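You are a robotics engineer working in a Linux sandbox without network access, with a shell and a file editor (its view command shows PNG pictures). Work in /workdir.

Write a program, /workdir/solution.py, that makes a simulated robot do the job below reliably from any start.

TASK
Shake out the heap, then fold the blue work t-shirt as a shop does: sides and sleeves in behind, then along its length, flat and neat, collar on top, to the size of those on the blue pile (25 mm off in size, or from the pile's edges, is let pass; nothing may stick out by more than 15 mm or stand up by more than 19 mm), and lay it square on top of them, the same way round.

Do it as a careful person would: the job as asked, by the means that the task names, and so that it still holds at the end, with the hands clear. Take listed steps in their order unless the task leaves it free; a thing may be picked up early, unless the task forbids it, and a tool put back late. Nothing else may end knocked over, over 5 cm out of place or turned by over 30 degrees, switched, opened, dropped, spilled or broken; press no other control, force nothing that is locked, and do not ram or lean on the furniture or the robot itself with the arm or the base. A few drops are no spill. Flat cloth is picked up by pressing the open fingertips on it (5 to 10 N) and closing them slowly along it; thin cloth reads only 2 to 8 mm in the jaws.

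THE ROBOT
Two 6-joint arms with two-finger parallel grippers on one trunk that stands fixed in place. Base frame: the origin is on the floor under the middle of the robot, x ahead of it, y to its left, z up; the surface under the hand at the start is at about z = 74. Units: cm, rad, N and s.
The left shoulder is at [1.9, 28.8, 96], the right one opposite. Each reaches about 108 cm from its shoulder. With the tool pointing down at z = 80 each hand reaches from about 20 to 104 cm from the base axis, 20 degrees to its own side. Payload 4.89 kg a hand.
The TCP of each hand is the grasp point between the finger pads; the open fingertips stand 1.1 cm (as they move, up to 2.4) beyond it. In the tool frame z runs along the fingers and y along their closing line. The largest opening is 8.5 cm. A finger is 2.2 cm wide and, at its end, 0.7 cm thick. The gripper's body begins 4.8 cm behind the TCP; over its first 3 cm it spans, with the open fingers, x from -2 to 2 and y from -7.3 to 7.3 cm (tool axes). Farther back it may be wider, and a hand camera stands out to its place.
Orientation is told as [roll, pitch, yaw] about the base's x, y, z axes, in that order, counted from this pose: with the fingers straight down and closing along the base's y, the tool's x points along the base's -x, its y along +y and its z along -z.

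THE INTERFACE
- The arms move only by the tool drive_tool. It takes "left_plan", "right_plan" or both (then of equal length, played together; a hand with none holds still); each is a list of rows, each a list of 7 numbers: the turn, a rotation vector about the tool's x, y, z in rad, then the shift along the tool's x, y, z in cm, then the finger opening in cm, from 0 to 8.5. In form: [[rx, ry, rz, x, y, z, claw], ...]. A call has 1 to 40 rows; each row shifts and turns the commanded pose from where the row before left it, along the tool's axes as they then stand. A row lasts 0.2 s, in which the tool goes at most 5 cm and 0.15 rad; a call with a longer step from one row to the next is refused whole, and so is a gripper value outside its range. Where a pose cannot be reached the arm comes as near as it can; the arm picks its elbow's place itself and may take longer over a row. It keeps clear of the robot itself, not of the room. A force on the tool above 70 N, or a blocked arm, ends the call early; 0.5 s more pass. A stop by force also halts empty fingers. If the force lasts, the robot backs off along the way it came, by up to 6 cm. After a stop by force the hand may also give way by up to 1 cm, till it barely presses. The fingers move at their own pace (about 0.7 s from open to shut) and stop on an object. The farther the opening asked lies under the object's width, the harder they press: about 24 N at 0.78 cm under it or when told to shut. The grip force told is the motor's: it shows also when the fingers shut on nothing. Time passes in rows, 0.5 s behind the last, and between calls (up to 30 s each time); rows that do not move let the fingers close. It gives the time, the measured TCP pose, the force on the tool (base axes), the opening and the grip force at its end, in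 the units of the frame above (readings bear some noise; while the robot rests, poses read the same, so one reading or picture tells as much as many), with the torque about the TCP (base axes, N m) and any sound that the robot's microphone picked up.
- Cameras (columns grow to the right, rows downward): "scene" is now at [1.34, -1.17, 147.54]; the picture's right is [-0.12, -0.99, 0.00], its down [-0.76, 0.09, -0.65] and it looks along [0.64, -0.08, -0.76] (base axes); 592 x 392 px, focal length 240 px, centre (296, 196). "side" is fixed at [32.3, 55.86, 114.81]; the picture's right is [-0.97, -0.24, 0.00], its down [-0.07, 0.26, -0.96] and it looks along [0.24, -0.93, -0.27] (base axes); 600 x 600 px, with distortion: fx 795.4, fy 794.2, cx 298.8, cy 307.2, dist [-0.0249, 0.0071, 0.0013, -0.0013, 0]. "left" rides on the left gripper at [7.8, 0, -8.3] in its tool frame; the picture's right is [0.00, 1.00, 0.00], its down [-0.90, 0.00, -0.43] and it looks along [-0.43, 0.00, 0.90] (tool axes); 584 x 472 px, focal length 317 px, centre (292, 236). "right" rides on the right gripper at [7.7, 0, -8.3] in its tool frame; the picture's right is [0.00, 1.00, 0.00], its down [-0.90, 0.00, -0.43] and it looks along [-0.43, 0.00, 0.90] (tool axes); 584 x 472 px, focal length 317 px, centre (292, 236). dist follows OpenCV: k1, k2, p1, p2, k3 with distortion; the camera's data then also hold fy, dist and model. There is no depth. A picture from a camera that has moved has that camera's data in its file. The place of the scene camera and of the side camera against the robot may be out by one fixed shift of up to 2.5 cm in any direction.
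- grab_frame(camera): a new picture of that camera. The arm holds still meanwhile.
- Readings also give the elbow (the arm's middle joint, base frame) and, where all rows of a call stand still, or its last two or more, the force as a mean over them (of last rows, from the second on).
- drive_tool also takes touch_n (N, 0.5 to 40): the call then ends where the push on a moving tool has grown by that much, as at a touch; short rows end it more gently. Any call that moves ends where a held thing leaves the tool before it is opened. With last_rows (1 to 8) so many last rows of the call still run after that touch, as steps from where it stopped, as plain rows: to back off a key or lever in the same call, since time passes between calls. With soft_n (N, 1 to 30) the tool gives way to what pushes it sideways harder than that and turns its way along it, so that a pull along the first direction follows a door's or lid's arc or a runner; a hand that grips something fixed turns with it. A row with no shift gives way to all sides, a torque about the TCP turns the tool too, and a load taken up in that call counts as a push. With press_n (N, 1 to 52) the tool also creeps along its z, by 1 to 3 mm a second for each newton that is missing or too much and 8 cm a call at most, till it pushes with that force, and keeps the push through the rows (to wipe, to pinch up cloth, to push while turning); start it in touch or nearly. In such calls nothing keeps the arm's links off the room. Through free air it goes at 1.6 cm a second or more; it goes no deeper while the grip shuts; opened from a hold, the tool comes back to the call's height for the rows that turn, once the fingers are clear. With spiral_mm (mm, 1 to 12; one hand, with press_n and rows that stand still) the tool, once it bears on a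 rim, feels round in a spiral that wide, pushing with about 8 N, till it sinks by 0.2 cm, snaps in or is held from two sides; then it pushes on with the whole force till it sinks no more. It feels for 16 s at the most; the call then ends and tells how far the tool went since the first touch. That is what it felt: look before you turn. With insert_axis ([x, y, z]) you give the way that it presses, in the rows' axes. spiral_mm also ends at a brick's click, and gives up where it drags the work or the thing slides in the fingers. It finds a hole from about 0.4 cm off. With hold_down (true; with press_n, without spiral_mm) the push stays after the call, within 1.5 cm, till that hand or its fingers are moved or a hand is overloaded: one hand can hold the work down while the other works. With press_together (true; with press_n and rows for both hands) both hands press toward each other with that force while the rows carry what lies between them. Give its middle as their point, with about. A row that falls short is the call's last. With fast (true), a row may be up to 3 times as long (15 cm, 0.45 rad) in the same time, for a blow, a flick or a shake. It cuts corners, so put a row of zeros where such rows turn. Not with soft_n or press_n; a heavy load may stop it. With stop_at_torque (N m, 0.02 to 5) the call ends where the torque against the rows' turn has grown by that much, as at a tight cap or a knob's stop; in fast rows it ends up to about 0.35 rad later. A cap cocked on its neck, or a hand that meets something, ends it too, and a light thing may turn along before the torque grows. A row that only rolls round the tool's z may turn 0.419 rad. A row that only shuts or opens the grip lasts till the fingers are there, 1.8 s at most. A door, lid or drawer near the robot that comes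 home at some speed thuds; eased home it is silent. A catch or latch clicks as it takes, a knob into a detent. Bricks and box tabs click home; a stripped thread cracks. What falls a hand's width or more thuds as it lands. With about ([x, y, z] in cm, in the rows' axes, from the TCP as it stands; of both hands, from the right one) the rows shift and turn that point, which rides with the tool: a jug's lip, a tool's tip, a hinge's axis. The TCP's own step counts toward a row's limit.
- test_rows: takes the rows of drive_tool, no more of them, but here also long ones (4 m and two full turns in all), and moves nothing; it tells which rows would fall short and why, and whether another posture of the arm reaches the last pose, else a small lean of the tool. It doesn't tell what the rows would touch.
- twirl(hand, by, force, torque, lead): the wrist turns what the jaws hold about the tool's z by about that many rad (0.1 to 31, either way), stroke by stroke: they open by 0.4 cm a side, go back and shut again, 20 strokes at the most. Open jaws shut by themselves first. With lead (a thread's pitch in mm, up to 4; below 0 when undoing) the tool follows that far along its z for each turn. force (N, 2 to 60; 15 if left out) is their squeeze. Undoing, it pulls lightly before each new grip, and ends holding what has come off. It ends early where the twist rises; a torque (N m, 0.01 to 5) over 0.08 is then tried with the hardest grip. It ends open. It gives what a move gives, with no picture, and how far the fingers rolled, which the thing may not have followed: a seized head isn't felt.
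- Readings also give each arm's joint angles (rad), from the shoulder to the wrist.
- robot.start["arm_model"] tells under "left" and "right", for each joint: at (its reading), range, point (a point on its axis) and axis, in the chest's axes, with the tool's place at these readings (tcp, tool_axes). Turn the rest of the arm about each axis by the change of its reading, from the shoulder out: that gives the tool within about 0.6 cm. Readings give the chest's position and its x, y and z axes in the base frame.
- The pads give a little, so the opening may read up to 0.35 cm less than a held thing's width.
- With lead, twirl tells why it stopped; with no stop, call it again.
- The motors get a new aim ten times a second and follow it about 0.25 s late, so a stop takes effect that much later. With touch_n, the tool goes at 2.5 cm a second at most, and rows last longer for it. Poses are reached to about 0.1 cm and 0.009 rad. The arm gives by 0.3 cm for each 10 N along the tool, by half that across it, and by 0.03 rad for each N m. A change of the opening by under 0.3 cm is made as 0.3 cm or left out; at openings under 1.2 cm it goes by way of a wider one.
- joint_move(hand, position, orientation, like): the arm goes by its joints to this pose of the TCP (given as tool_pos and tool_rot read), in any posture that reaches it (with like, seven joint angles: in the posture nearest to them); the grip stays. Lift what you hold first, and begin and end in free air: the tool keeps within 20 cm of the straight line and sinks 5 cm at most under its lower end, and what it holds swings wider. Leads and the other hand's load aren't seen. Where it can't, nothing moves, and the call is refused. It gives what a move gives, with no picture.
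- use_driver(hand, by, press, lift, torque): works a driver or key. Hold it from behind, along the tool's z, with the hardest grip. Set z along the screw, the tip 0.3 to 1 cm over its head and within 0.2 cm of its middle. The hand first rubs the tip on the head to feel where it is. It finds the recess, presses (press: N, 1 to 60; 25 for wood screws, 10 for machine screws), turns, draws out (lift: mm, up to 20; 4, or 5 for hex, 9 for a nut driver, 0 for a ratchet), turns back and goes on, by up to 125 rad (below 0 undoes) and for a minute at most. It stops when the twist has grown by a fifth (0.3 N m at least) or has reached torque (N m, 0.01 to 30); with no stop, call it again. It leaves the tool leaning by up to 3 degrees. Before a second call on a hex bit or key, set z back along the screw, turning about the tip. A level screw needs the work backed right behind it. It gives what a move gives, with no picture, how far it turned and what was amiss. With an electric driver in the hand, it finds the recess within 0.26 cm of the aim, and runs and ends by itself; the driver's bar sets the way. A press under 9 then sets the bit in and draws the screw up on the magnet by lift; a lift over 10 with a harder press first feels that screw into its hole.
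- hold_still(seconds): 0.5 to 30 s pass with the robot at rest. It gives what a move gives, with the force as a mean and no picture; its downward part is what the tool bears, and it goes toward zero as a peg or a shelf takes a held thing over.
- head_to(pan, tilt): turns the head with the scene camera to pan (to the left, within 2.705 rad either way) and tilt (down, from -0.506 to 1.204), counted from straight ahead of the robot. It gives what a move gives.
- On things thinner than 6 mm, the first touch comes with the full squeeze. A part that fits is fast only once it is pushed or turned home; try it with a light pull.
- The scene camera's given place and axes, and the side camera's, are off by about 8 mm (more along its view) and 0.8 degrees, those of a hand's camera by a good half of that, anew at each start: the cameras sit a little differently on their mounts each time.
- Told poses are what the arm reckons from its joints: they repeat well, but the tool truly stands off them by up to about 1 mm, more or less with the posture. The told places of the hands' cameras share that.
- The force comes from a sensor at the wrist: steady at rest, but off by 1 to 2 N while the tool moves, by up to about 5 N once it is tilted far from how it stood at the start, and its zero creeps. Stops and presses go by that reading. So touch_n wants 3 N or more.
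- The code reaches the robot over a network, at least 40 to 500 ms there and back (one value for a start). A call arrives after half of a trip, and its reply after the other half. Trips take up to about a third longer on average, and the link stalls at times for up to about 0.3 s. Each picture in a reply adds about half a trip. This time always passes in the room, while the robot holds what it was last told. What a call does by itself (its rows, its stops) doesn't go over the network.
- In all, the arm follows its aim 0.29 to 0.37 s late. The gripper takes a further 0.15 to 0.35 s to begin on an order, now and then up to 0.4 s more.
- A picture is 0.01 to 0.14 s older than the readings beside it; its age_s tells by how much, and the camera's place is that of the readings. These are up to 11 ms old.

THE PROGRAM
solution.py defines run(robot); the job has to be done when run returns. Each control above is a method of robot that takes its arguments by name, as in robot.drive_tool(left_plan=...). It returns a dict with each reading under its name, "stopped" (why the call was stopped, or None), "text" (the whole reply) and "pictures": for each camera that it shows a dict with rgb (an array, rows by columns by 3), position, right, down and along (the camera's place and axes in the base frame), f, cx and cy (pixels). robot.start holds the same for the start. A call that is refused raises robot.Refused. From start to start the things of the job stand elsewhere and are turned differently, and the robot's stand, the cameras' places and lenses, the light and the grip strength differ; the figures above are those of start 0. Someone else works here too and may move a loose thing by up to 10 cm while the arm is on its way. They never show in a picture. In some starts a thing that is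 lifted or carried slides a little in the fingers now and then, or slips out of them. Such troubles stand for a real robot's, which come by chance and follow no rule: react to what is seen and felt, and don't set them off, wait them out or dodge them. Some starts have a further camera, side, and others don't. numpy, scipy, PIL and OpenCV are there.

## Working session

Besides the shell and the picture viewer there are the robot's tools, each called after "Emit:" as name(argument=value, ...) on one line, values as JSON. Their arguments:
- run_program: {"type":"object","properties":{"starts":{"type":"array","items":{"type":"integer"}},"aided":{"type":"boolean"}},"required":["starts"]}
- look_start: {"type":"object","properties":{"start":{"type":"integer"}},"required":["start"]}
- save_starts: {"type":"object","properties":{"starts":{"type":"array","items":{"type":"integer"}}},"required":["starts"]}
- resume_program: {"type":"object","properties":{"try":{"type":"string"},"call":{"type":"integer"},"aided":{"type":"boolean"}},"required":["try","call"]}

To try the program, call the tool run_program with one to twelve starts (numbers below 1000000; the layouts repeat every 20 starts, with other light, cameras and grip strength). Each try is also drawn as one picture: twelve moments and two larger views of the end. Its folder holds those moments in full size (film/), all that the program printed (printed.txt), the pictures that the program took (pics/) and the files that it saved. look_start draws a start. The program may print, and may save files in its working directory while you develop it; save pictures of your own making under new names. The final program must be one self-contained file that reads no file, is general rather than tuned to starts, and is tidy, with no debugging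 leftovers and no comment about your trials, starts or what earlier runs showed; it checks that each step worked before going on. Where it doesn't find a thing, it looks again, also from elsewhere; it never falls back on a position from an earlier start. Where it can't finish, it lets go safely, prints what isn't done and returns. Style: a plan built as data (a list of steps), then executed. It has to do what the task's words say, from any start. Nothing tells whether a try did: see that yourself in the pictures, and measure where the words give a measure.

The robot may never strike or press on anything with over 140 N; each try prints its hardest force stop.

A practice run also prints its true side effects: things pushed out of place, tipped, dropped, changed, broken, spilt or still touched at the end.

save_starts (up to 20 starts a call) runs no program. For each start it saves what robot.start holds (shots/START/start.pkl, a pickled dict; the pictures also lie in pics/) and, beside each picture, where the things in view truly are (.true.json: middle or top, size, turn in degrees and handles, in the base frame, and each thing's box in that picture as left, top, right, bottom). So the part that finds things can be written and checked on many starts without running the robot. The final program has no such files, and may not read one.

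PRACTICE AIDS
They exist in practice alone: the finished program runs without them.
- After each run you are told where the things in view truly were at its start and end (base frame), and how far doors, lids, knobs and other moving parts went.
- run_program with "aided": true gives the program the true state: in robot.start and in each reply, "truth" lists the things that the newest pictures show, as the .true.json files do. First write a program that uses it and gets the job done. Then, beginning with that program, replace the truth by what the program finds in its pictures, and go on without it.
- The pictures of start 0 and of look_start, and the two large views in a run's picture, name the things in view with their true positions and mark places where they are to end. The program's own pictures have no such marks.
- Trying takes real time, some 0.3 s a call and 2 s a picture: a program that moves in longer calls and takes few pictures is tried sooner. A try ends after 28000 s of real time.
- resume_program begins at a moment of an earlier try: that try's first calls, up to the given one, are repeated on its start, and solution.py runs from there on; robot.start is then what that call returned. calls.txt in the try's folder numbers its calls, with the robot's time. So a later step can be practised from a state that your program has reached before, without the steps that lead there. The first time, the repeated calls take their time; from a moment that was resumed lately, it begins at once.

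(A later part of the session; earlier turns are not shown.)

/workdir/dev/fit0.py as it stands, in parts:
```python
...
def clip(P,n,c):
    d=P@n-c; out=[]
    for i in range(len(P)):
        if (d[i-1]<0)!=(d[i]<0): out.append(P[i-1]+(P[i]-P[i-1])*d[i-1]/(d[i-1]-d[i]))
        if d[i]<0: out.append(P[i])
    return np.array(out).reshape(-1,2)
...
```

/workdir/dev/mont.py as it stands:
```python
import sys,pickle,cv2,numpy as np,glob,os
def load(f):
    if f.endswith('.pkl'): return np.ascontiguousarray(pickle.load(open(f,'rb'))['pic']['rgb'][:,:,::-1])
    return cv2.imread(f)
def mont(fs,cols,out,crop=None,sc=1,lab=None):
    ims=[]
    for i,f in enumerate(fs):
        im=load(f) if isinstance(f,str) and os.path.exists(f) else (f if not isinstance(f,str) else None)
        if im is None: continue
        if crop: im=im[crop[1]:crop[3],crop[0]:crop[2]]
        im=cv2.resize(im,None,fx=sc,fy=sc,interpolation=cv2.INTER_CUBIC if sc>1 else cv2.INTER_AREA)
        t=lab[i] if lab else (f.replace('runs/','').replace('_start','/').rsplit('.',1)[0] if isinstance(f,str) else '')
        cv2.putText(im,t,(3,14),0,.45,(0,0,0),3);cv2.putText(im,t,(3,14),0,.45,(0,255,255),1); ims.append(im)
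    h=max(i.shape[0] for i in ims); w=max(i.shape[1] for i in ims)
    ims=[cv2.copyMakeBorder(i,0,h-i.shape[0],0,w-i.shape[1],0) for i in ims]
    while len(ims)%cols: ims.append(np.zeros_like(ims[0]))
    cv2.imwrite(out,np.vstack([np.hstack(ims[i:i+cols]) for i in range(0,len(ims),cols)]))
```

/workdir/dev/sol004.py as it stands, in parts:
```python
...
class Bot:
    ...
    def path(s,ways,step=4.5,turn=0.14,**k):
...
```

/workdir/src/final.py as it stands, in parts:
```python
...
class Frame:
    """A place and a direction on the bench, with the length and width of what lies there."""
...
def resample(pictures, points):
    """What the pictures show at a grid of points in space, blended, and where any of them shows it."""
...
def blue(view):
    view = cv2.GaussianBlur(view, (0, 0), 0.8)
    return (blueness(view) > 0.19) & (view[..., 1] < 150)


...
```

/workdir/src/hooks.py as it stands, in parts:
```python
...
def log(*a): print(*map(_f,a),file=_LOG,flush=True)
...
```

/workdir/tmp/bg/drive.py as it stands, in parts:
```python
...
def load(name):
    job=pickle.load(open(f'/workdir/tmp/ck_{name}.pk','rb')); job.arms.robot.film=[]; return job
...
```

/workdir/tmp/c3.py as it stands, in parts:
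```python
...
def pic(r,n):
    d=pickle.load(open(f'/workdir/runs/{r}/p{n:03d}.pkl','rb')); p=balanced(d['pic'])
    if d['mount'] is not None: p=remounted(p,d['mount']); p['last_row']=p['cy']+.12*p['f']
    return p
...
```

View /workdir/tmp/a.png

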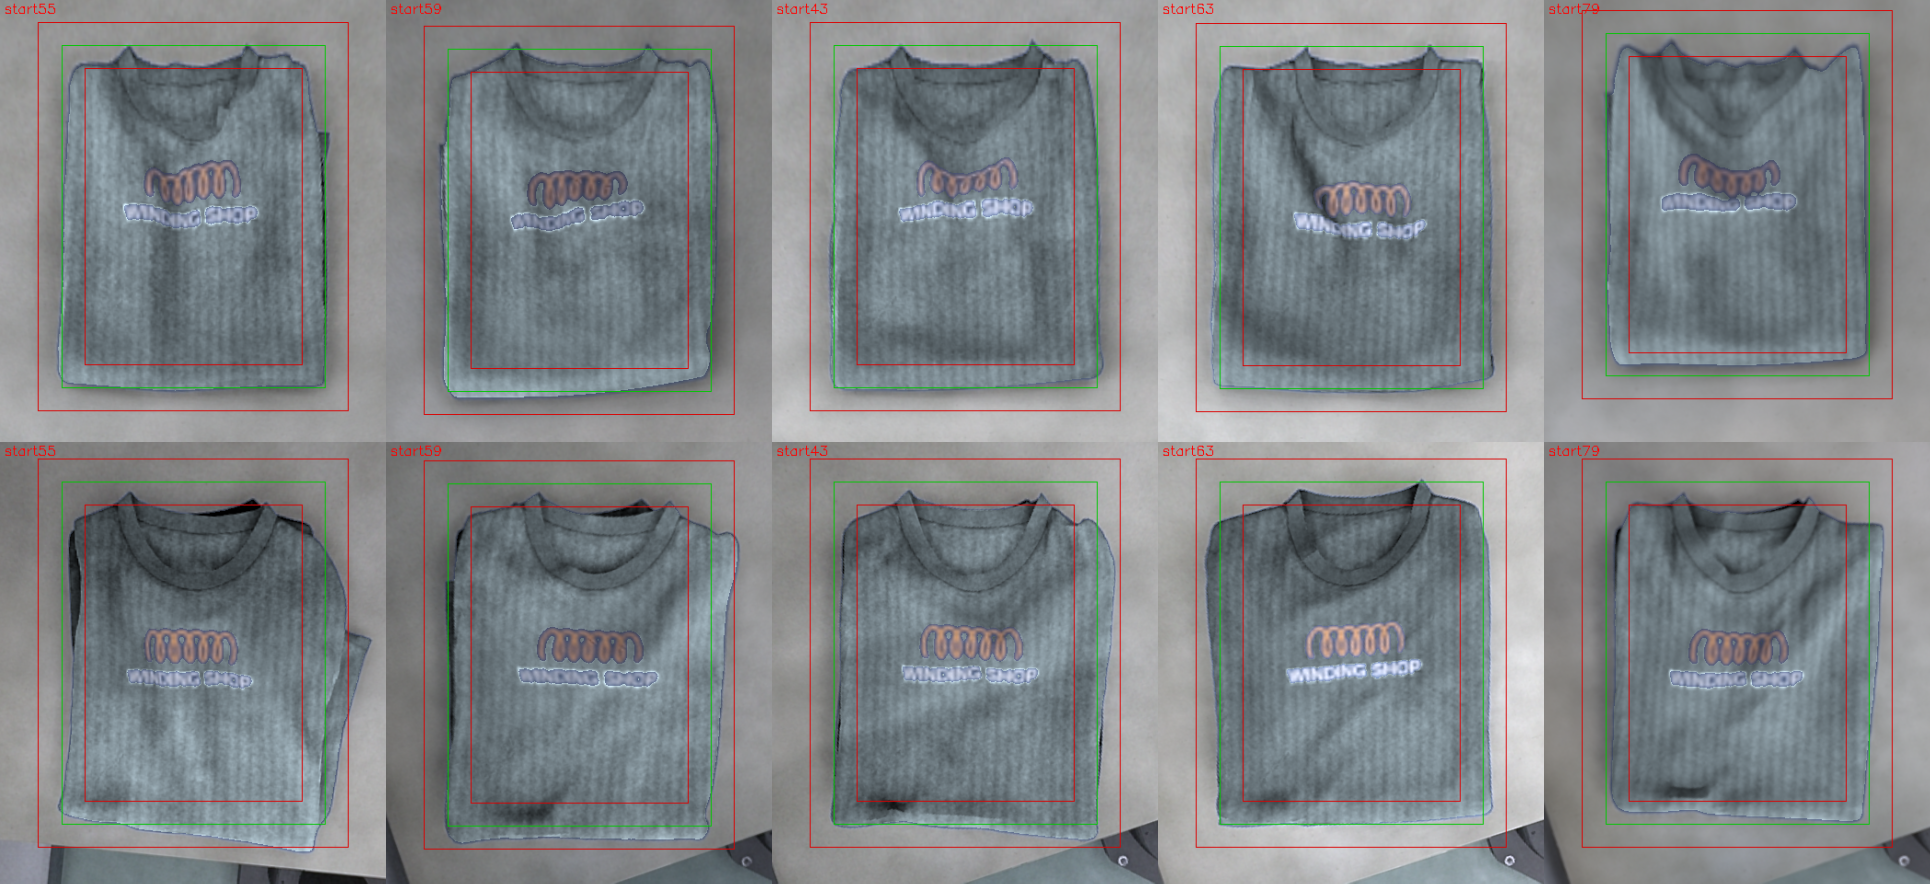

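```bash
cd /workdir; sed -n '/STEP lay_on_pile/,$p' runs/023_start55/log.txt | cut -c1-230; sed -n '/STEP lay_on_pile/,$p' runs/023_start59/log.txt | cut -c1-230
```

```text
STEP lay_on_pile F(100.7,-4.7,185.0deg,37.0x28.3)
#129 t=300.8 dt=2.2 n=5 r=2 |[61.9,41.9,115.3] w=8.53 F=[0,0,0] |[38.0,-38.1,132.0] w=4.05 F=[-1,0,0] 
#131 t=302.3 dt=1.5 n=2 r=1 |[66.6,41.9,118.1] w=8.53 F=[0,0,0] |[38.0,-38.0,132.0] w=4.05 F=[-1,0,0] 
  neck (F(76.1,44.5,186.0deg,0.0x0.0),0.46)
  collar (F(76.1,43.9,186.0deg,35.9x27.6),0.46) ((14.0,14.1),(14.0,13.9),(13.6,13.6),(13.5,13.2),(13.6,13.1))
  pile F(76.1,43.9,186.0deg,35.9x27.6) 77.79
#133 t=304.2 dt=1.9 n=3 r=2 |[37.9,46.0,131.8] w=4.05 F=[0,0,0] |[38.0,-38.0,132.0] w=4.05 F=[0,0,0] 
  pinch (right) (([64.9,2.0],-1.48))
#134 t=306.8 dt=2.6 n=9 r=12 |[38.0,46.0,131.8] w=4.05 F=[-1,0,-1] |[65.0,1.8,77.3] w=5.05 F=[0,0,2] 
#135 t=309.5 dt=2.7 n=8 r=47 |[37.9,46.0,131.8] w=4.05 F=[-1,0,-1] |[65.0,1.9,77.2] w=0.75 F=[-2,0,8] 
#136 t=312.9 dt=3.4 n=13 r=81 |[87.4,7.7,77.5] w=5.05 F=[-1,0,1] |[65.0,1.9,77.2] w=0.75 F=[-1,-1,8] 
#137 t=319.1 dt=6.2 n=9 r=132 |[87.6,5.2,77.3] w=0.68 F=[-1,1,2] |[65.0,1.9,77.2] w=0.75 F=[-1,0,8] 
#138 t=324.8 dt=5.7 n=24 r=120 |[64.2,52.0,82.5] w=0.65 F=[-1,-1,0] |[41.7,47.9,81.8] w=0.75 F=[0,-2,2] 
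#139 t=328.3 dt=3.5 n=11 r=37 |[63.9,54.2,94.8] w=3.52 F=[0,0,0] |[45.3,0.0,109.9] w=3.55 F=[0,-1,0] 
#140 t=330.2 dt=1.9 n=5 r=2 |[62.0,42.0,115.2] w=8.47 F=[-1,0,0] |[38.0,-37.8,132.3] w=4.05 F=[0,1,1] 
#141 pic left [82.2,[[65.5,38.3,79.5],[62.9,28.8,78.9],[60.0,32.9,78.4],[60.6,44.1,78.8]],[73.6,43.1,78.1],0.32]
#142 t=331.8 dt=1.6 n=2 r=1 |[66.5,42.0,118.2] w=8.47 F=[-1,0,0] |[38.0,-38.0,132.0] w=4.05 F=[-1,0,0] 
CHECK FAILED lay_on_pile the shirt juts out from the pile
FINAL F(76.1,43.9,186.0deg,35.9x27.6)
#144 t=334.2 dt=2.4 n=6 r=2 |[58.3,35.6,109.4] w=8.47 F=[0,-2,0] |[38.0,-38.0,132.0] w=4.05 F=[-1,0,1] 
#146 t=335.6 dt=1.4 n=1 r=1 |[58.3,41.5,109.5] w=8.47 F=[0,-2,0] |[38.0,-38.0,132.0] w=4.05 F=[0,1,1] 
#148 t=336.9 dt=1.3 n=1 r=1 |[58.2,47.2,109.7] w=8.47 F=[0,-1,0] |[38.0,-38.0,132.0] w=4.05 F=[-1,0,0] 
STEREO 149
STEP lay_on_pile F(99.1,-4.5,176.4deg,37.8x29.2)
#124 t=279.7 dt=1.9 n=5 r=2 |[64.5,44.7,115.5] w=8.53 F=[0,0,1] |[37.9,-38.0,132.0] w=4.05 F=[0,0,-1] 
#126 t=280.9 dt=1.2 n=2 r=2 |[69.0,44.8,118.1] w=8.53 F=[0,0,0] |[38.0,-38.0,132.0] w=4.05 F=[0,1,0] 
  neck (F(78.0,39.4,161.5deg,0.0x0.0),0.46)
  collar (F(77.9,39.1,161.5deg,36.3x27.6),0.46) ((14.2,14.0),(13.9,13.9),(13.6,13.7),(13.1,13.5),(13.3,13.7))
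  pile F(77.9,39.1,161.5deg,36.3x27.6) 77.84
#128 t=283.5 dt=2.6 n=4 r=3 |[38.1,45.9,131.8] w=4.05 F=[0,-1,1] |[38.0,-38.0,132.0] w=4.05 F=[0,0,0] 
  pinch (right) (([63.2,3.6],-1.63))
#129 t=285.9 dt=2.4 n=9 r=20 |[38.1,45.9,131.8] w=4.05 F=[0,-1,1] |[63.3,3.5,77.5] w=5.04 F=[0,0,0] 
#130 t=288.4 dt=2.5 n=8 r=88 |[38.1,45.9,131.8] w=4.05 F=[0,-1,1] |[63.4,3.5,77.2] w=0.84 F=[-1,0,8] 
#131 t=291.6 dt=3.2 n=13 r=105 |[86.2,11.5,77.4] w=5.08 F=[0,2,5] |[63.4,3.5,77.2] w=0.84 F=[0,0,8] 
#132 t=297.0 dt=5.4 n=9 r=157 |[86.0,9.2,77.5] w=0.69 F=[1,1,3] |[63.4,3.5,77.2] w=0.84 F=[0,0,8] 
#133 t=303.9 dt=6.9 n=27 r=171 |[69.6,52.9,82.8] w=0.69 F=[0,-1,1] |[45.7,53.6,81.8] w=0.76 F=[0,0,4] 
#134 t=308.6 dt=4.7 n=13 r=55 |[70.4,55.0,95.1] w=3.49 F=[-1,0,0] |[45.2,0.0,109.8] w=3.49 F=[-1,1,-1] 
#135 t=311.1 dt=2.5 n=5 r=3 |[64.4,44.8,115.2] w=8.53 F=[0,0,0] |[38.0,-38.0,132.1] w=3.96 F=[-1,0,-1] 
#136 pic left [82.2,[[70.3,49.4,79.2],[67.2,40.2,79.2],[54.2,38.4,79.2],[59.0,42.6,78.4]],[74.5,37.6,78.1],0.31]
#137 t=313.1 dt=2.0 n=2 r=2 |[69.0,44.8,118.0] w=8.53 F=[0,-1,1] |[37.9,-38.0,132.0] w=3.96 F=[1,0,0] 
CHECK FAILED lay_on_pile the shirt juts out from the pile
FINAL F(77.9,39.1,161.5deg,36.3x27.6)
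#139 t=315.9 dt=2.8 n=6 r=3 |[60.6,38.5,109.6] w=8.53 F=[-2,0,0] |[37.9,-38.0,132.0] w=3.96 F=[1,0,-1] 
#141 t=317.6 dt=1.7 n=1 r=2 |[60.7,44.2,109.5] w=8.53 F=[-2,0,0] |[37.9,-38.0,132.0] w=3.96 F=[0,1,-1] 
#143 t=318.6 dt=1.0 n=1 r=1 |[60.6,50.0,109.9] w=8.53 F=[-1,0,0] |[37.9,-38.1,132.0] w=3.96 F=[0,0,-1] 
STEREO 144
```

```bash
cd /workdir; python tmp/top.py 023_start46 023_start49 023_start50 023_start51 023_start52; cp tmp/a.png tmp/b.png;  python tmp/top.py 023_start57 023_start55; ls runs/023_start55 runs/023_start55/film; cat tmp/pr.py; cat tmp/c3.py
```

```text
023_start46 [37.8 28.6] ends [37.3 38.1 37.1]
023_start49 [36.5 26.8] ends [36.1 36.7 35.9]
023_start50 [37.3 26.1] ends [36.2 37.5 36.7]
023_start51 [37.9 28.9] ends [37.5 37.9 37.3]
023_start52 [34.7 28.6] ends [33.9 35.  34.3]
023_start57 [36.1 27.7] ends [35.5 36.3 35.6]
023_start55 [37.  28.3] ends [36.6 37.2 36.7]
runs/023_start55:
calls.txt
film
film.png
final.pkl
h039.jpg
h047.jpg
h057.jpg
h069.jpg
h081.jpg
log.txt
p003.pkl
p005.pkl
p010.pkl
p012.pkl
p014.pkl
p016.pkl
p018.pkl
p020.pkl
p022.pkl
p024.pkl
p026.pkl
p028.pkl
p030.pkl
p032.pkl
p035.pkl
p039.pkl
p041.pkl
p043.pkl
p047.pkl
p049.pkl
p051.pkl
p057.pkl
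p061.pkl
p063.pkl
p069.pkl
p073.pkl
p075.pkl
p081.pkl
p085.pkl
p087.pkl
p089.pkl
p096.pkl
p098.pkl
p101.pkl
p103.pkl
p105.pkl
p112.pkl
p114.pkl
p118.pkl
p120.pkl
p126.pkl
p128.pkl
p130.pkl
p132.pkl
p141.pkl
p143.pkl
p145.pkl
p147.pkl
p149.pkl
pics
printed.txt
solution.py
texts.txt
v032_shake_out.pkl
v063_shake_out.pkl
v075_take_hem.pkl
v087_lay_face_down.pkl
v103_fold_left.pkl
v120_fold_right.pkl
v128_fold_length.pkl

runs/023_start55/film:
00_0s.png
01_24s.png
02_51s.png
03_72s.png
04_92s.png
05_118s.png
06_140s.png
07_175s.png
08_216s.png
09_235s.png
10_274s.png
11_337s.png
import sys,glob,os,re; sys.path.insert(0,'/workdir/tmp'); sys.path.insert(0,'/workdir/dev')
from c3 import *
for R in sorted(glob.glob('/workdir/runs/02[12]_*/final.pkl')):
    r=R.split('/')[-2]; o,a,l,w,z,n=pickle.load(open(R,'rb')); P=Frame(o,a,l,w)
    v,ok=plan_view([pic(r,26),pic(r,28)],z); s0=print_spot(v,ok&P.covers(GRID,-4))
    v,ok=plan_view([pic(r,n-2),pic(r,n)],z+2.5); s=print_spot(v,ok&P.covers(GRID,-4))
    m=[m for m in patches(blue(v)&ok&NEAR_BENCH) if (m&P.covers(GRID,-8)).any()][0]; L=P.local(GRID[m])
    print(r,np.round(P.local(s0),1),np.round(P.local(s)-P.local(s0),1),'along',np.round([L[:,0].min(),L[:,0].max()-l],1),'across',np.round([L[:,1].min()+w/2,L[:,1].max()-w/2],1))
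import sys,glob,pickle,re; sys.path.insert(0,'/workdir/src'); sys.path.insert(0,'/workdir/dev')
import final as S; from final import *
from mont import mont
np.set_printoptions(legacy='1.25',precision=2,suppress=True,linewidth=220)
def pic(r,n):
    d=pickle.load(open(f'/workdir/runs/{r}/p{n:03d}.pkl','rb')); p=balanced(d['pic'])
    if d['mount'] is not None: p=remounted(p,d['mount']); p['last_row']=p['cy']+.12*p['f']
    return p
if __name__=='__main__':
  ims=[]
  for k in (12,13,14,15,16,17,18,19,0,2,6,9):
    r=f'021_start{k}'; L=open(f'/workdir/runs/{r}/log.txt').read(); job=Job(None); job.pile_z=float(re.findall(r'  pile F.*\) (\S+)',L)[1])
    job.pile=P=see_pile(job,[pic(r,26),pic(r,28)]); s=f'{k} pile {P.length:.1f} {P.width:.1f}'
    for f in sorted(glob.glob(f'/workdir/runs/{r}/v*_fold_length.pkl'))[:1]:
        n=int(f.split('/')[-1][1:4]); view,cloth=shirt_in(job,[pic(r,n-2),pic(r,n)],75.5); F,m=collar_frame(cloth,np.pi); sp=print_spot(view,ndimage.binary_erosion(cloth,iterations=8))
        s+=f' packet {F.length:.1f} {F.width:.1f} {m:.2f} {F.local(sp)}'
    print(s)
    for f in sorted(glob.glob(f'/workdir/runs/{r}/h*.jpg'))[-1:]:
        n=int(f[-7:-4]); p=pic(r,n); im=p['rgb'].astype('u1')[:,:,::-1].copy(); b=blue(p['rgb']); im[b&~ndimage.binary_erosion(b)]=(0,255,255); ims.append(im)
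  mont(ims,3,'/workdir/tmp/a.png')
```

View /workdir/tmp/b.png

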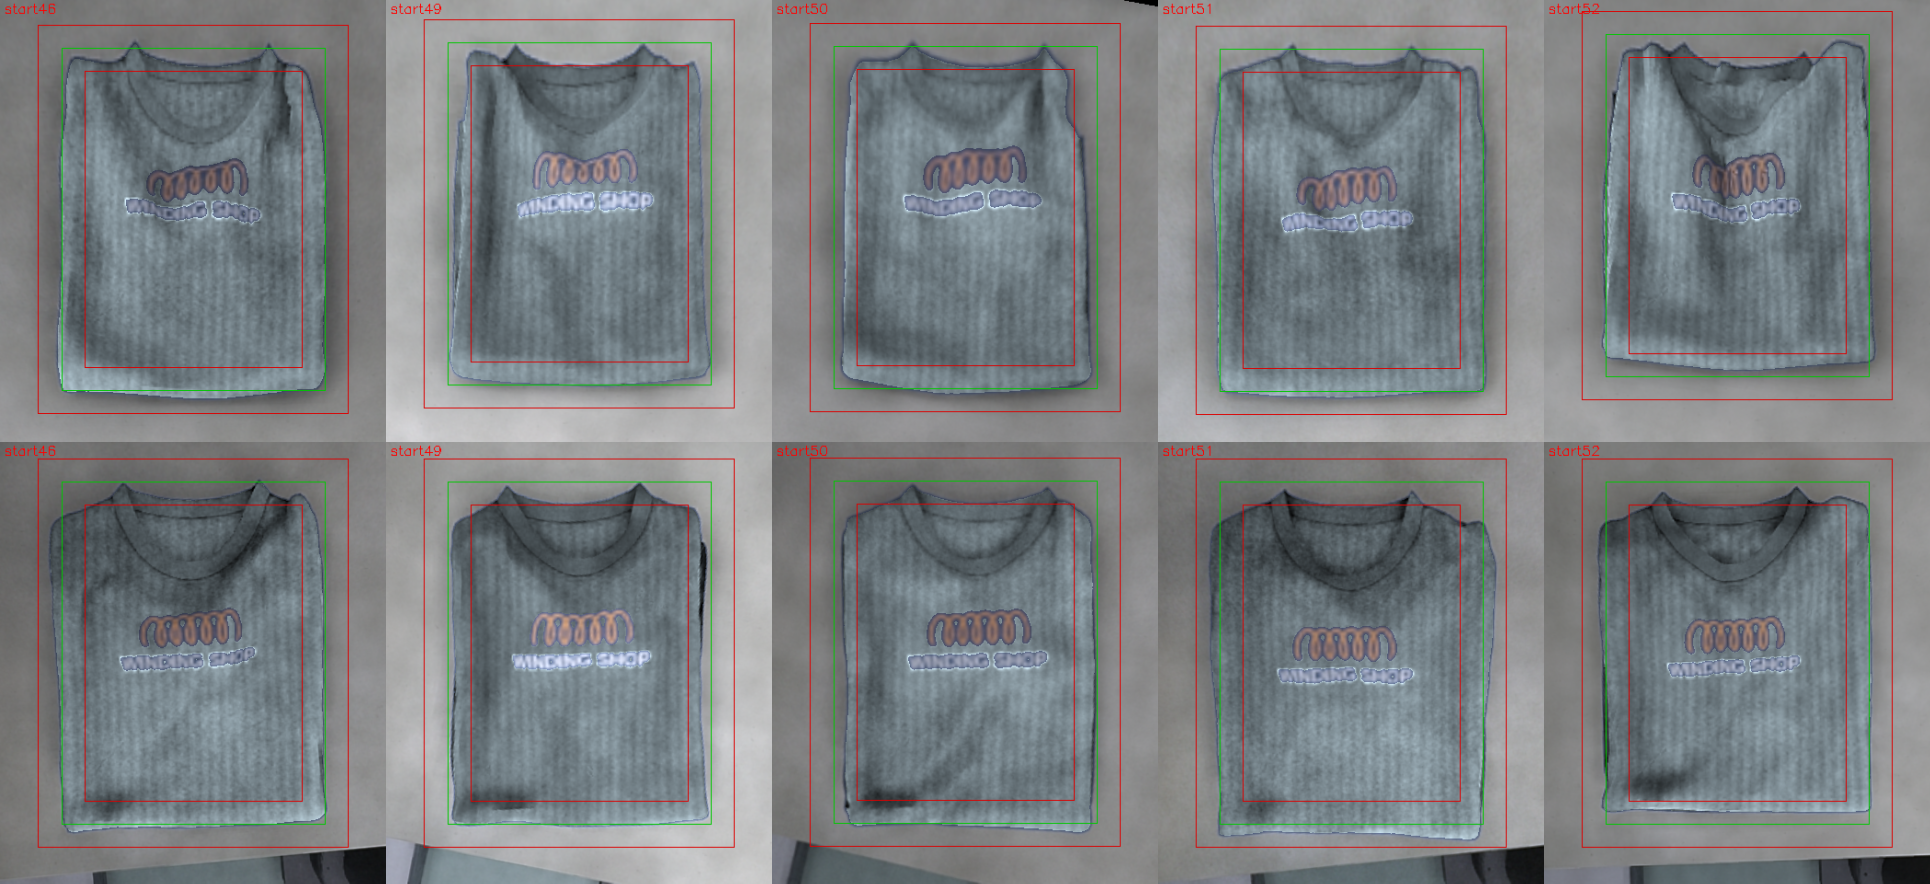

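```bash
cd /workdir; ls -t tmp/*.py | head -40; grep -l -i stereo tmp/*.py dev/*.py; nproc; free -g | head -2
```

```text
tmp/c_job_023.py
tmp/s10.py
tmp/k1.py
tmp/e23.py
tmp/pr.py
tmp/lanes.py
tmp/a_head_022.py
tmp/b_see_022.py
tmp/c_job_022.py
tmp/e22b.py
tmp/e22.py
tmp/s9.py
tmp/c9.py
tmp/top.py
tmp/o1.py
tmp/prof.py
tmp/c8.py
tmp/c7.py
tmp/c6.py
tmp/c5.py
tmp/c4.py
tmp/c3.py
tmp/c2.py
tmp/a_head_021.py
tmp/b_see_021.py
tmp/c_job_021b.py
tmp/c1.py
tmp/stage.py
tmp/c_job_021.py
tmp/b14.py
tmp/t10.py
tmp/show.py
tmp/s1.py
tmp/hooks_019.py
tmp/b_see_019.py
tmp/a_head_019.py
tmp/c_job_019.py
tmp/c_job_018.py
tmp/s8.py
tmp/c_job_017.py
tmp/e23.py
2
               total        used        free      shared  buff/cache   available
Mem:               3           0           3           0           0           3
```

```bash
cd /workdir; cat > tmp/hm.py <<'E'
import sys,glob,os,re; sys.path.insert(0,'/workdir/tmp'); sys.path.insert(0,'/workdir/dev')
from c3 import *
def hmap(ps,P,z0,k=5,zs=np.arange(0.6,5.6,0.1)):
    A,C=np.meshgrid(np.arange(-3,40,1/k),np.arange(-18,18,1/k),indexing='ij'); XY=P.origin+np.dstack([A,C])@P.axes; cost=[]
    G=lambda x,s:cv2.GaussianBlur(x,(0,0),s*k)
    for dz in zs:
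        g=[]
        for p in ps:
            v,ok=resample([p],np.dstack([XY,A*0+z0+dz])); x=np.log(v.sum(2)+30); x=x-G(x,0.5); x=x/np.sqrt(G(x*x,0.7)+1e-5); g.append(x)
        cost.append(G(g[0]*g[1]+g[1]*g[2]+g[0]*g[2],0.8)/3)
    cost=np.array(cost); v,ok=resample([ps[1]],np.dstack([XY,A*0+z0+2.3]))
    return zs[cost.argmax(0)],cost.max(0),v,A,C
def one(r):
    R=f'/workdir/runs/{r}/'; L=open(R+'log.txt').read(); o,a,l,w,z,n=pickle.load(open(R+'final.pkl','rb')); P=Frame(o,a,l,w); out=[]
    for n in map(int,re.findall(r'STEREO (\d+)',L)):
        ps=[pic(r,m) for m in (n-4,n-2,n)]
        for p in ps: p.pop('last_row')
        h,q,v,A,C=hmap(ps,P,z); m=ndimage.binary_erosion(ndimage.binary_fill_holes(blue(v)),iterations=5)&(q>.35); h=ndimage.median_filter(h,5)
        t=[x for x in pickle.load(open(R+f'p{n:03d}.pkl','rb'))['truth'] if x['name'].startswith('blue')][0]['top_z']
        print(r,n,'median %.2f p99.5 %.2f true top %.2f'%(np.median(h[m]),np.percentile(h[m],99.5),t-z),'cover %.2f'%m.mean())
        im=cv2.applyColorMap(np.clip((h-1)/4*255,0,255).astype('u1'),cv2.COLORMAP_JET); im[~m]=0; im=(im*.7+v.mean(2)[...,None]*.5).clip(0,255).astype('u1'); im=np.ascontiguousarray(im)
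        im=cv2.resize(im,None,fx=1.7,fy=1.7); cv2.putText(im,r[4:]+' %.1f'%(t-z),(4,14),0,.5,(255,255,255),1); out.append(im)
    return (out+[out[0]*0])[:2]
if __name__=='__main__':
    o=[one(r) for r in sys.argv[1:]]; mont([x[0] for x in o]+[x[1] for x in o],len(o),'/workdir/tmp/a.png')
E
python tmp/hm.py 023_start{43,46,49,50,51,52}; cp tmp/a.png tmp/b.png; python tmp/hm.py 023_start{55,57,59,63,79}
```

```text
023_start43 166 median 2.50 p99.5 4.70 true top 4.68 cover 0.40
023_start43 178 median 2.50 p99.5 4.30 true top 4.28 cover 0.40
023_start46 159 median 2.40 p99.5 5.20 true top 4.75 cover 0.46
023_start46 171 median 2.30 p99.5 5.50 true top 4.25 cover 0.47
023_start49 156 median 2.50 p99.5 4.70 true top 4.75 cover 0.42
023_start49 168 median 2.50 p99.5 4.60 true top 4.75 cover 0.43
023_start50 159 median 2.40 p99.5 4.70 true top 4.70 cover 0.40
023_start50 171 median 2.40 p99.5 4.30 true top 4.30 cover 0.40
023_start51 144 median 1.90 p99.5 5.50 true top 4.05 cover 0.42
023_start51 156 median 2.30 p99.5 5.50 true top 4.05 cover 0.42
023_start52 147 median 2.50 p99.5 4.40 true top 4.41 cover 0.46
023_start52 159 median 2.50 p99.5 5.50 true top 4.01 cover 0.45
023_start55 149 median 2.40 p99.5 5.50 true top 4.41 cover 0.38
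023_start57 166 median 2.50 p99.5 5.50 true top 4.30 cover 0.45
023_start57 178 median 2.40 p99.5 5.40 true top 4.30 cover 0.46
023_start59 144 median 1.90 p99.5 4.00 true top 4.36 cover 0.41
023_start63 180 median 2.30 p99.5 3.80 true top 4.00 cover 0.44
023_start63 192 median 2.30 p99.5 4.20 true top 4.00 cover 0.43
023_start79 144 median 2.80 p99.5 5.18 true top 4.04 cover 0.43
023_start79 156 median 2.70 p99.5 4.10 true top 4.04 cover 0.43
```

View /workdir/tmp/b.png

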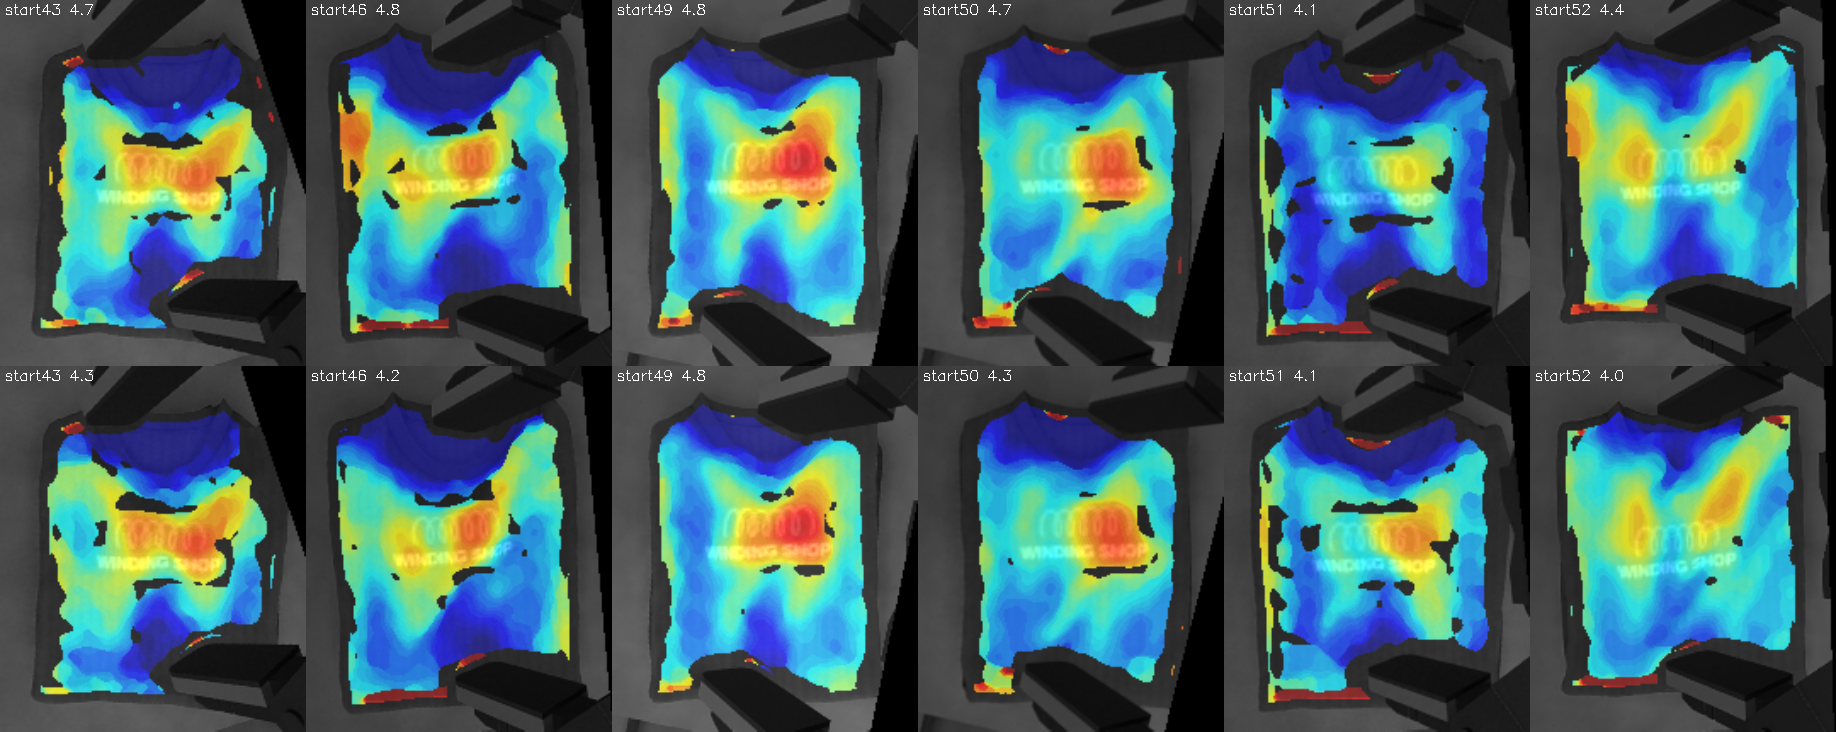

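View /workdir/tmp/a.png

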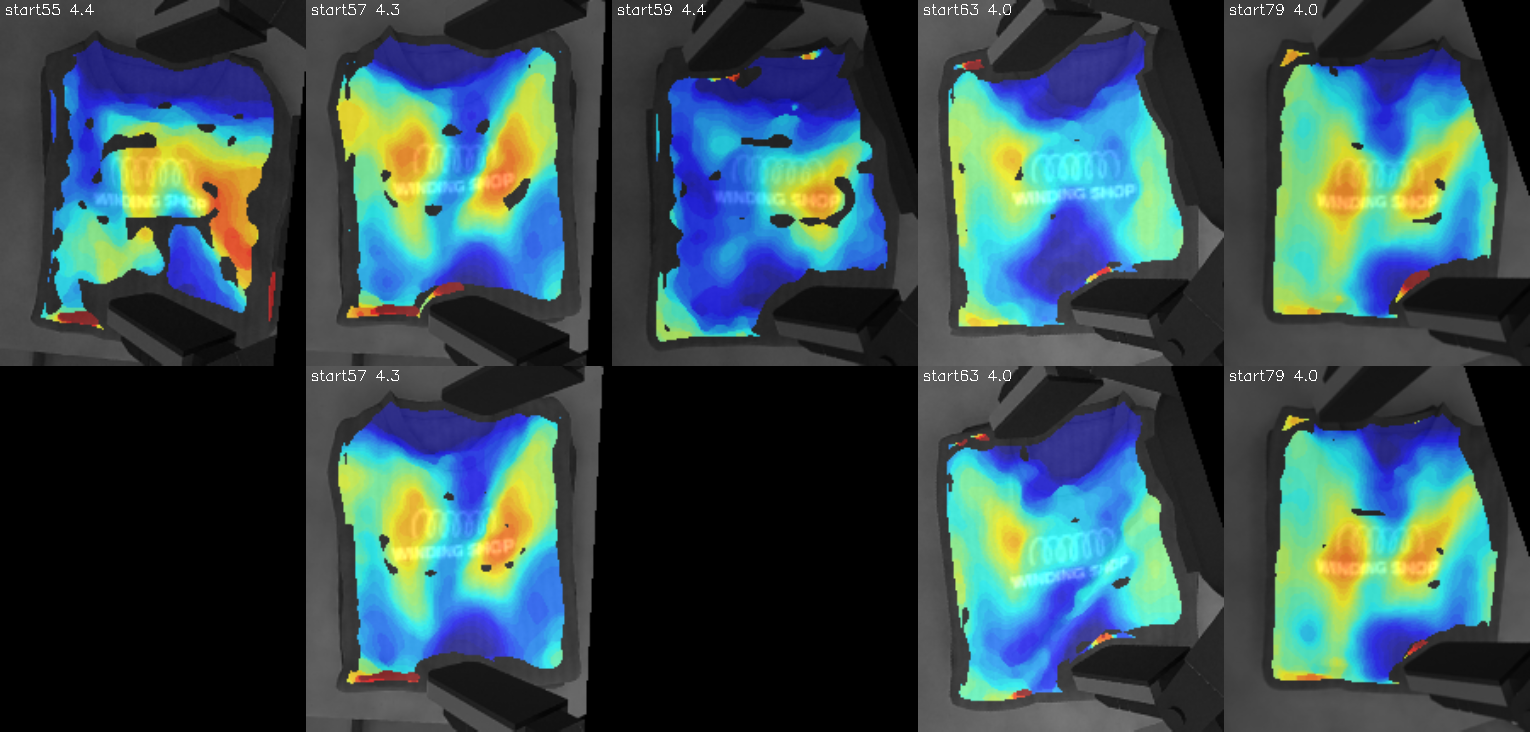

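```bash
cd /workdir; cat > tmp/pat.py <<'E'
import sys,glob,os,re; sys.path.insert(0,'/workdir/tmp'); sys.path.insert(0,'/workdir/dev')
from c3 import *
o_=[]
for r in sys.argv[1:]:
    R=f'/workdir/runs/{r}/'; L=open(R+'log.txt').read(); o,a,l,w,z,n=pickle.load(open(R+'final.pkl','rb')); P=Frame(o,a,l,w); ims=[]
    for n in map(int,re.findall(r'STEREO (\d+)',L)):
        p=pic(r,n); p.pop('last_row'); k=8; A,C=np.meshgrid(np.arange(-4,41,1/k),np.arange(-19,19,1/k),indexing='ij')
        v,ok=resample([p],np.dstack([P.origin+np.dstack([A,C])@P.axes,A*0+z+2])); b=blue(v); g=v.mean(2); m=np.median(g[b])
        im=np.where(b[...,None],np.clip(128+(g-m)/m*128*2,0,255)[...,None]*[1,.95,.85],v[...,::-1]).clip(0,255).astype('u1').copy()
        if not ims: b0=ndimage.binary_fill_holes(b)
        else: im[b0&~ndimage.binary_erosion(b0)]=(0,0,255)
        cv2.putText(im,r[4:]+re.findall(r"'pat': \d",L)[0],(4,14),0,.5,(0,0,255),1); ims.append(im)
    o_.append(ims)
mont([x[0] for x in o_]+[x[1] for x in o_],len(o_),'/workdir/tmp/a.png')
E
python tmp/pat.py 023_start{43,50,57,46,52,63}; grep -A14 "^STEREO" runs/023_start43/log.txt | cut -c1-120 | head -14;  grep -A14 "^STEREO" runs/023_start46/log.txt | cut -c1-120| head -14
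```

```text
STEREO 166
#167 t=425.3 dt=2.5 n=5 r=4 |[69.3,49.8,82.2] w=6.03 F=[0,0,0] |[38.0,-38.0,132.0] w=4.0 F=[0,0,0] 
#168 t=427.1 dt=1.8 n=4 r=10 |[69.3,49.8,81.7] w=6.03 F=[0,1,0] |[38.1,-38.0,132.0] w=4.0 F=[0,0,0] 
#169 t=428.4 dt=1.3 n=1 r=5 |[69.3,49.8,91.7] w=6.03 F=[0,0,0] |[38.0,-38.0,132.0] w=4.0 F=[0,0,-1] 
#170 t=430.4 dt=2.0 n=5 r=3 |[48.6,54.9,82.2] w=6.03 F=[0,1,0] |[38.1,-38.0,132.0] w=4.0 F=[0,0,-1] 
#171 t=432.2 dt=1.8 n=4 r=10 |[48.6,55.0,81.6] w=6.03 F=[0,0,0] |[38.1,-38.0,132.0] w=4.0 F=[0,0,-1] 
#172 t=433.4 dt=1.2 n=1 r=7 |[48.6,55.0,91.6] w=6.03 F=[0,0,0] |[38.1,-38.0,132.0] w=4.0 F=[0,0,-1] 
#173 t=435.0 dt=1.6 n=3 r=2 |[59.8,36.1,109.5] w=8.53 F=[0,2,1] |[38.1,-38.0,132.0] w=4.0 F=[1,0,0] 
#174 pic left [82.1,[[67.9,43.3,79.7],[64.4,35.2,79.5],[56.2,37.6,78.4],[57.3,42.5,78.9]],[74.7,36.3,78.1],0.31]
#175 t=436.8 dt=1.8 n=1 r=1 |[59.7,41.8,109.5] w=8.53 F=[0,2,0] |[38.1,-38.0,132.0] w=4.0 F=[0,0,-1] 
#177 t=438.7 dt=1.9 n=1 r=1 |[59.7,47.6,109.8] w=8.53 F=[0,1,0] |[38.1,-38.0,132.0] w=4.0 F=[0,0,0] 
STEREO 178
#179 t=441.3 dt=2.6 n=2 r=1 |[59.7,47.6,109.8] w=4.52 F=[-1,1,0] |[38.0,-38.0,132.0] w=4.52 F=[0,0,0] 
#180 t=443.9 dt=2.6 n=7 r=2 |[38.1,46.0,132.1] w=4.03 F=[0,1,0] |[38.0,-38.0,132.0] w=4.0 F=[0,0,0] 
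STEREO 159
#160 t=441.0 dt=3.1 n=5 r=4 |[66.3,51.8,82.2] w=0.0 F=[0,1,1] |[38.0,-38.0,132.0] w=4.05 F=[0,0,0] 
#161 t=444.4 dt=3.4 n=6 r=20 |[66.4,51.9,81.6] w=5.97 F=[0,1,1] |[38.0,-38.0,132.0] w=4.05 F=[0,0,0] 
#162 t=445.9 dt=1.5 n=1 r=8 |[66.4,51.9,91.5] w=5.97 F=[-1,1,-1] |[38.0,-38.0,132.0] w=4.05 F=[1,0,0] 
#163 t=448.1 dt=2.2 n=5 r=4 |[44.8,52.6,82.3] w=0.0 F=[0,2,0] |[38.0,-38.1,132.0] w=4.05 F=[0,0,0] 
#164 t=451.8 dt=3.7 n=6 r=21 |[44.8,52.8,81.3] w=6.04 F=[0,1,1] |[38.0,-38.1,132.0] w=4.05 F=[0,0,0] 
#165 t=454.1 dt=2.3 n=1 r=9 |[44.8,52.7,91.3] w=6.04 F=[-2,1,0] |[38.0,-38.0,132.0] w=4.05 F=[0,0,0] 
#166 t=455.9 dt=1.8 n=3 r=1 |[58.6,36.2,109.5] w=8.51 F=[-1,5,1] |[38.0,-38.0,132.0] w=4.05 F=[0,0,0] 
#167 pic left [82.1,[[67.1,48.5,78.7],[67.1,38.9,78.3],[60.2,43.1,78.4],[57.3,47.2,79.6]],[75.6,41.8,78.1],0.31]
#168 t=458.2 dt=2.3 n=1 r=1 |[58.6,42.2,109.5] w=8.51 F=[0,3,1] |[38.0,-38.0,132.0] w=4.05 F=[0,0,0] 
#170 t=461.3 dt=3.1 n=1 r=1 |[58.5,47.7,109.8] w=8.51 F=[-2,2,1] |[38.0,-38.0,132.0] w=4.05 F=[0,0,0] 
STEREO 171
#172 t=464.4 dt=3.1 n=2 r=1 |[58.5,47.7,109.8] w=4.52 F=[-1,2,1] |[38.0,-38.0,132.0] w=4.52 F=[0,0,0] 
#173 t=467.1 dt=2.7 n=6 r=2 |[38.1,46.0,132.0] w=4.05 F=[0,1,0] |[38.0,-38.0,132.0] w=4.05 F=[0,0,0] 
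```

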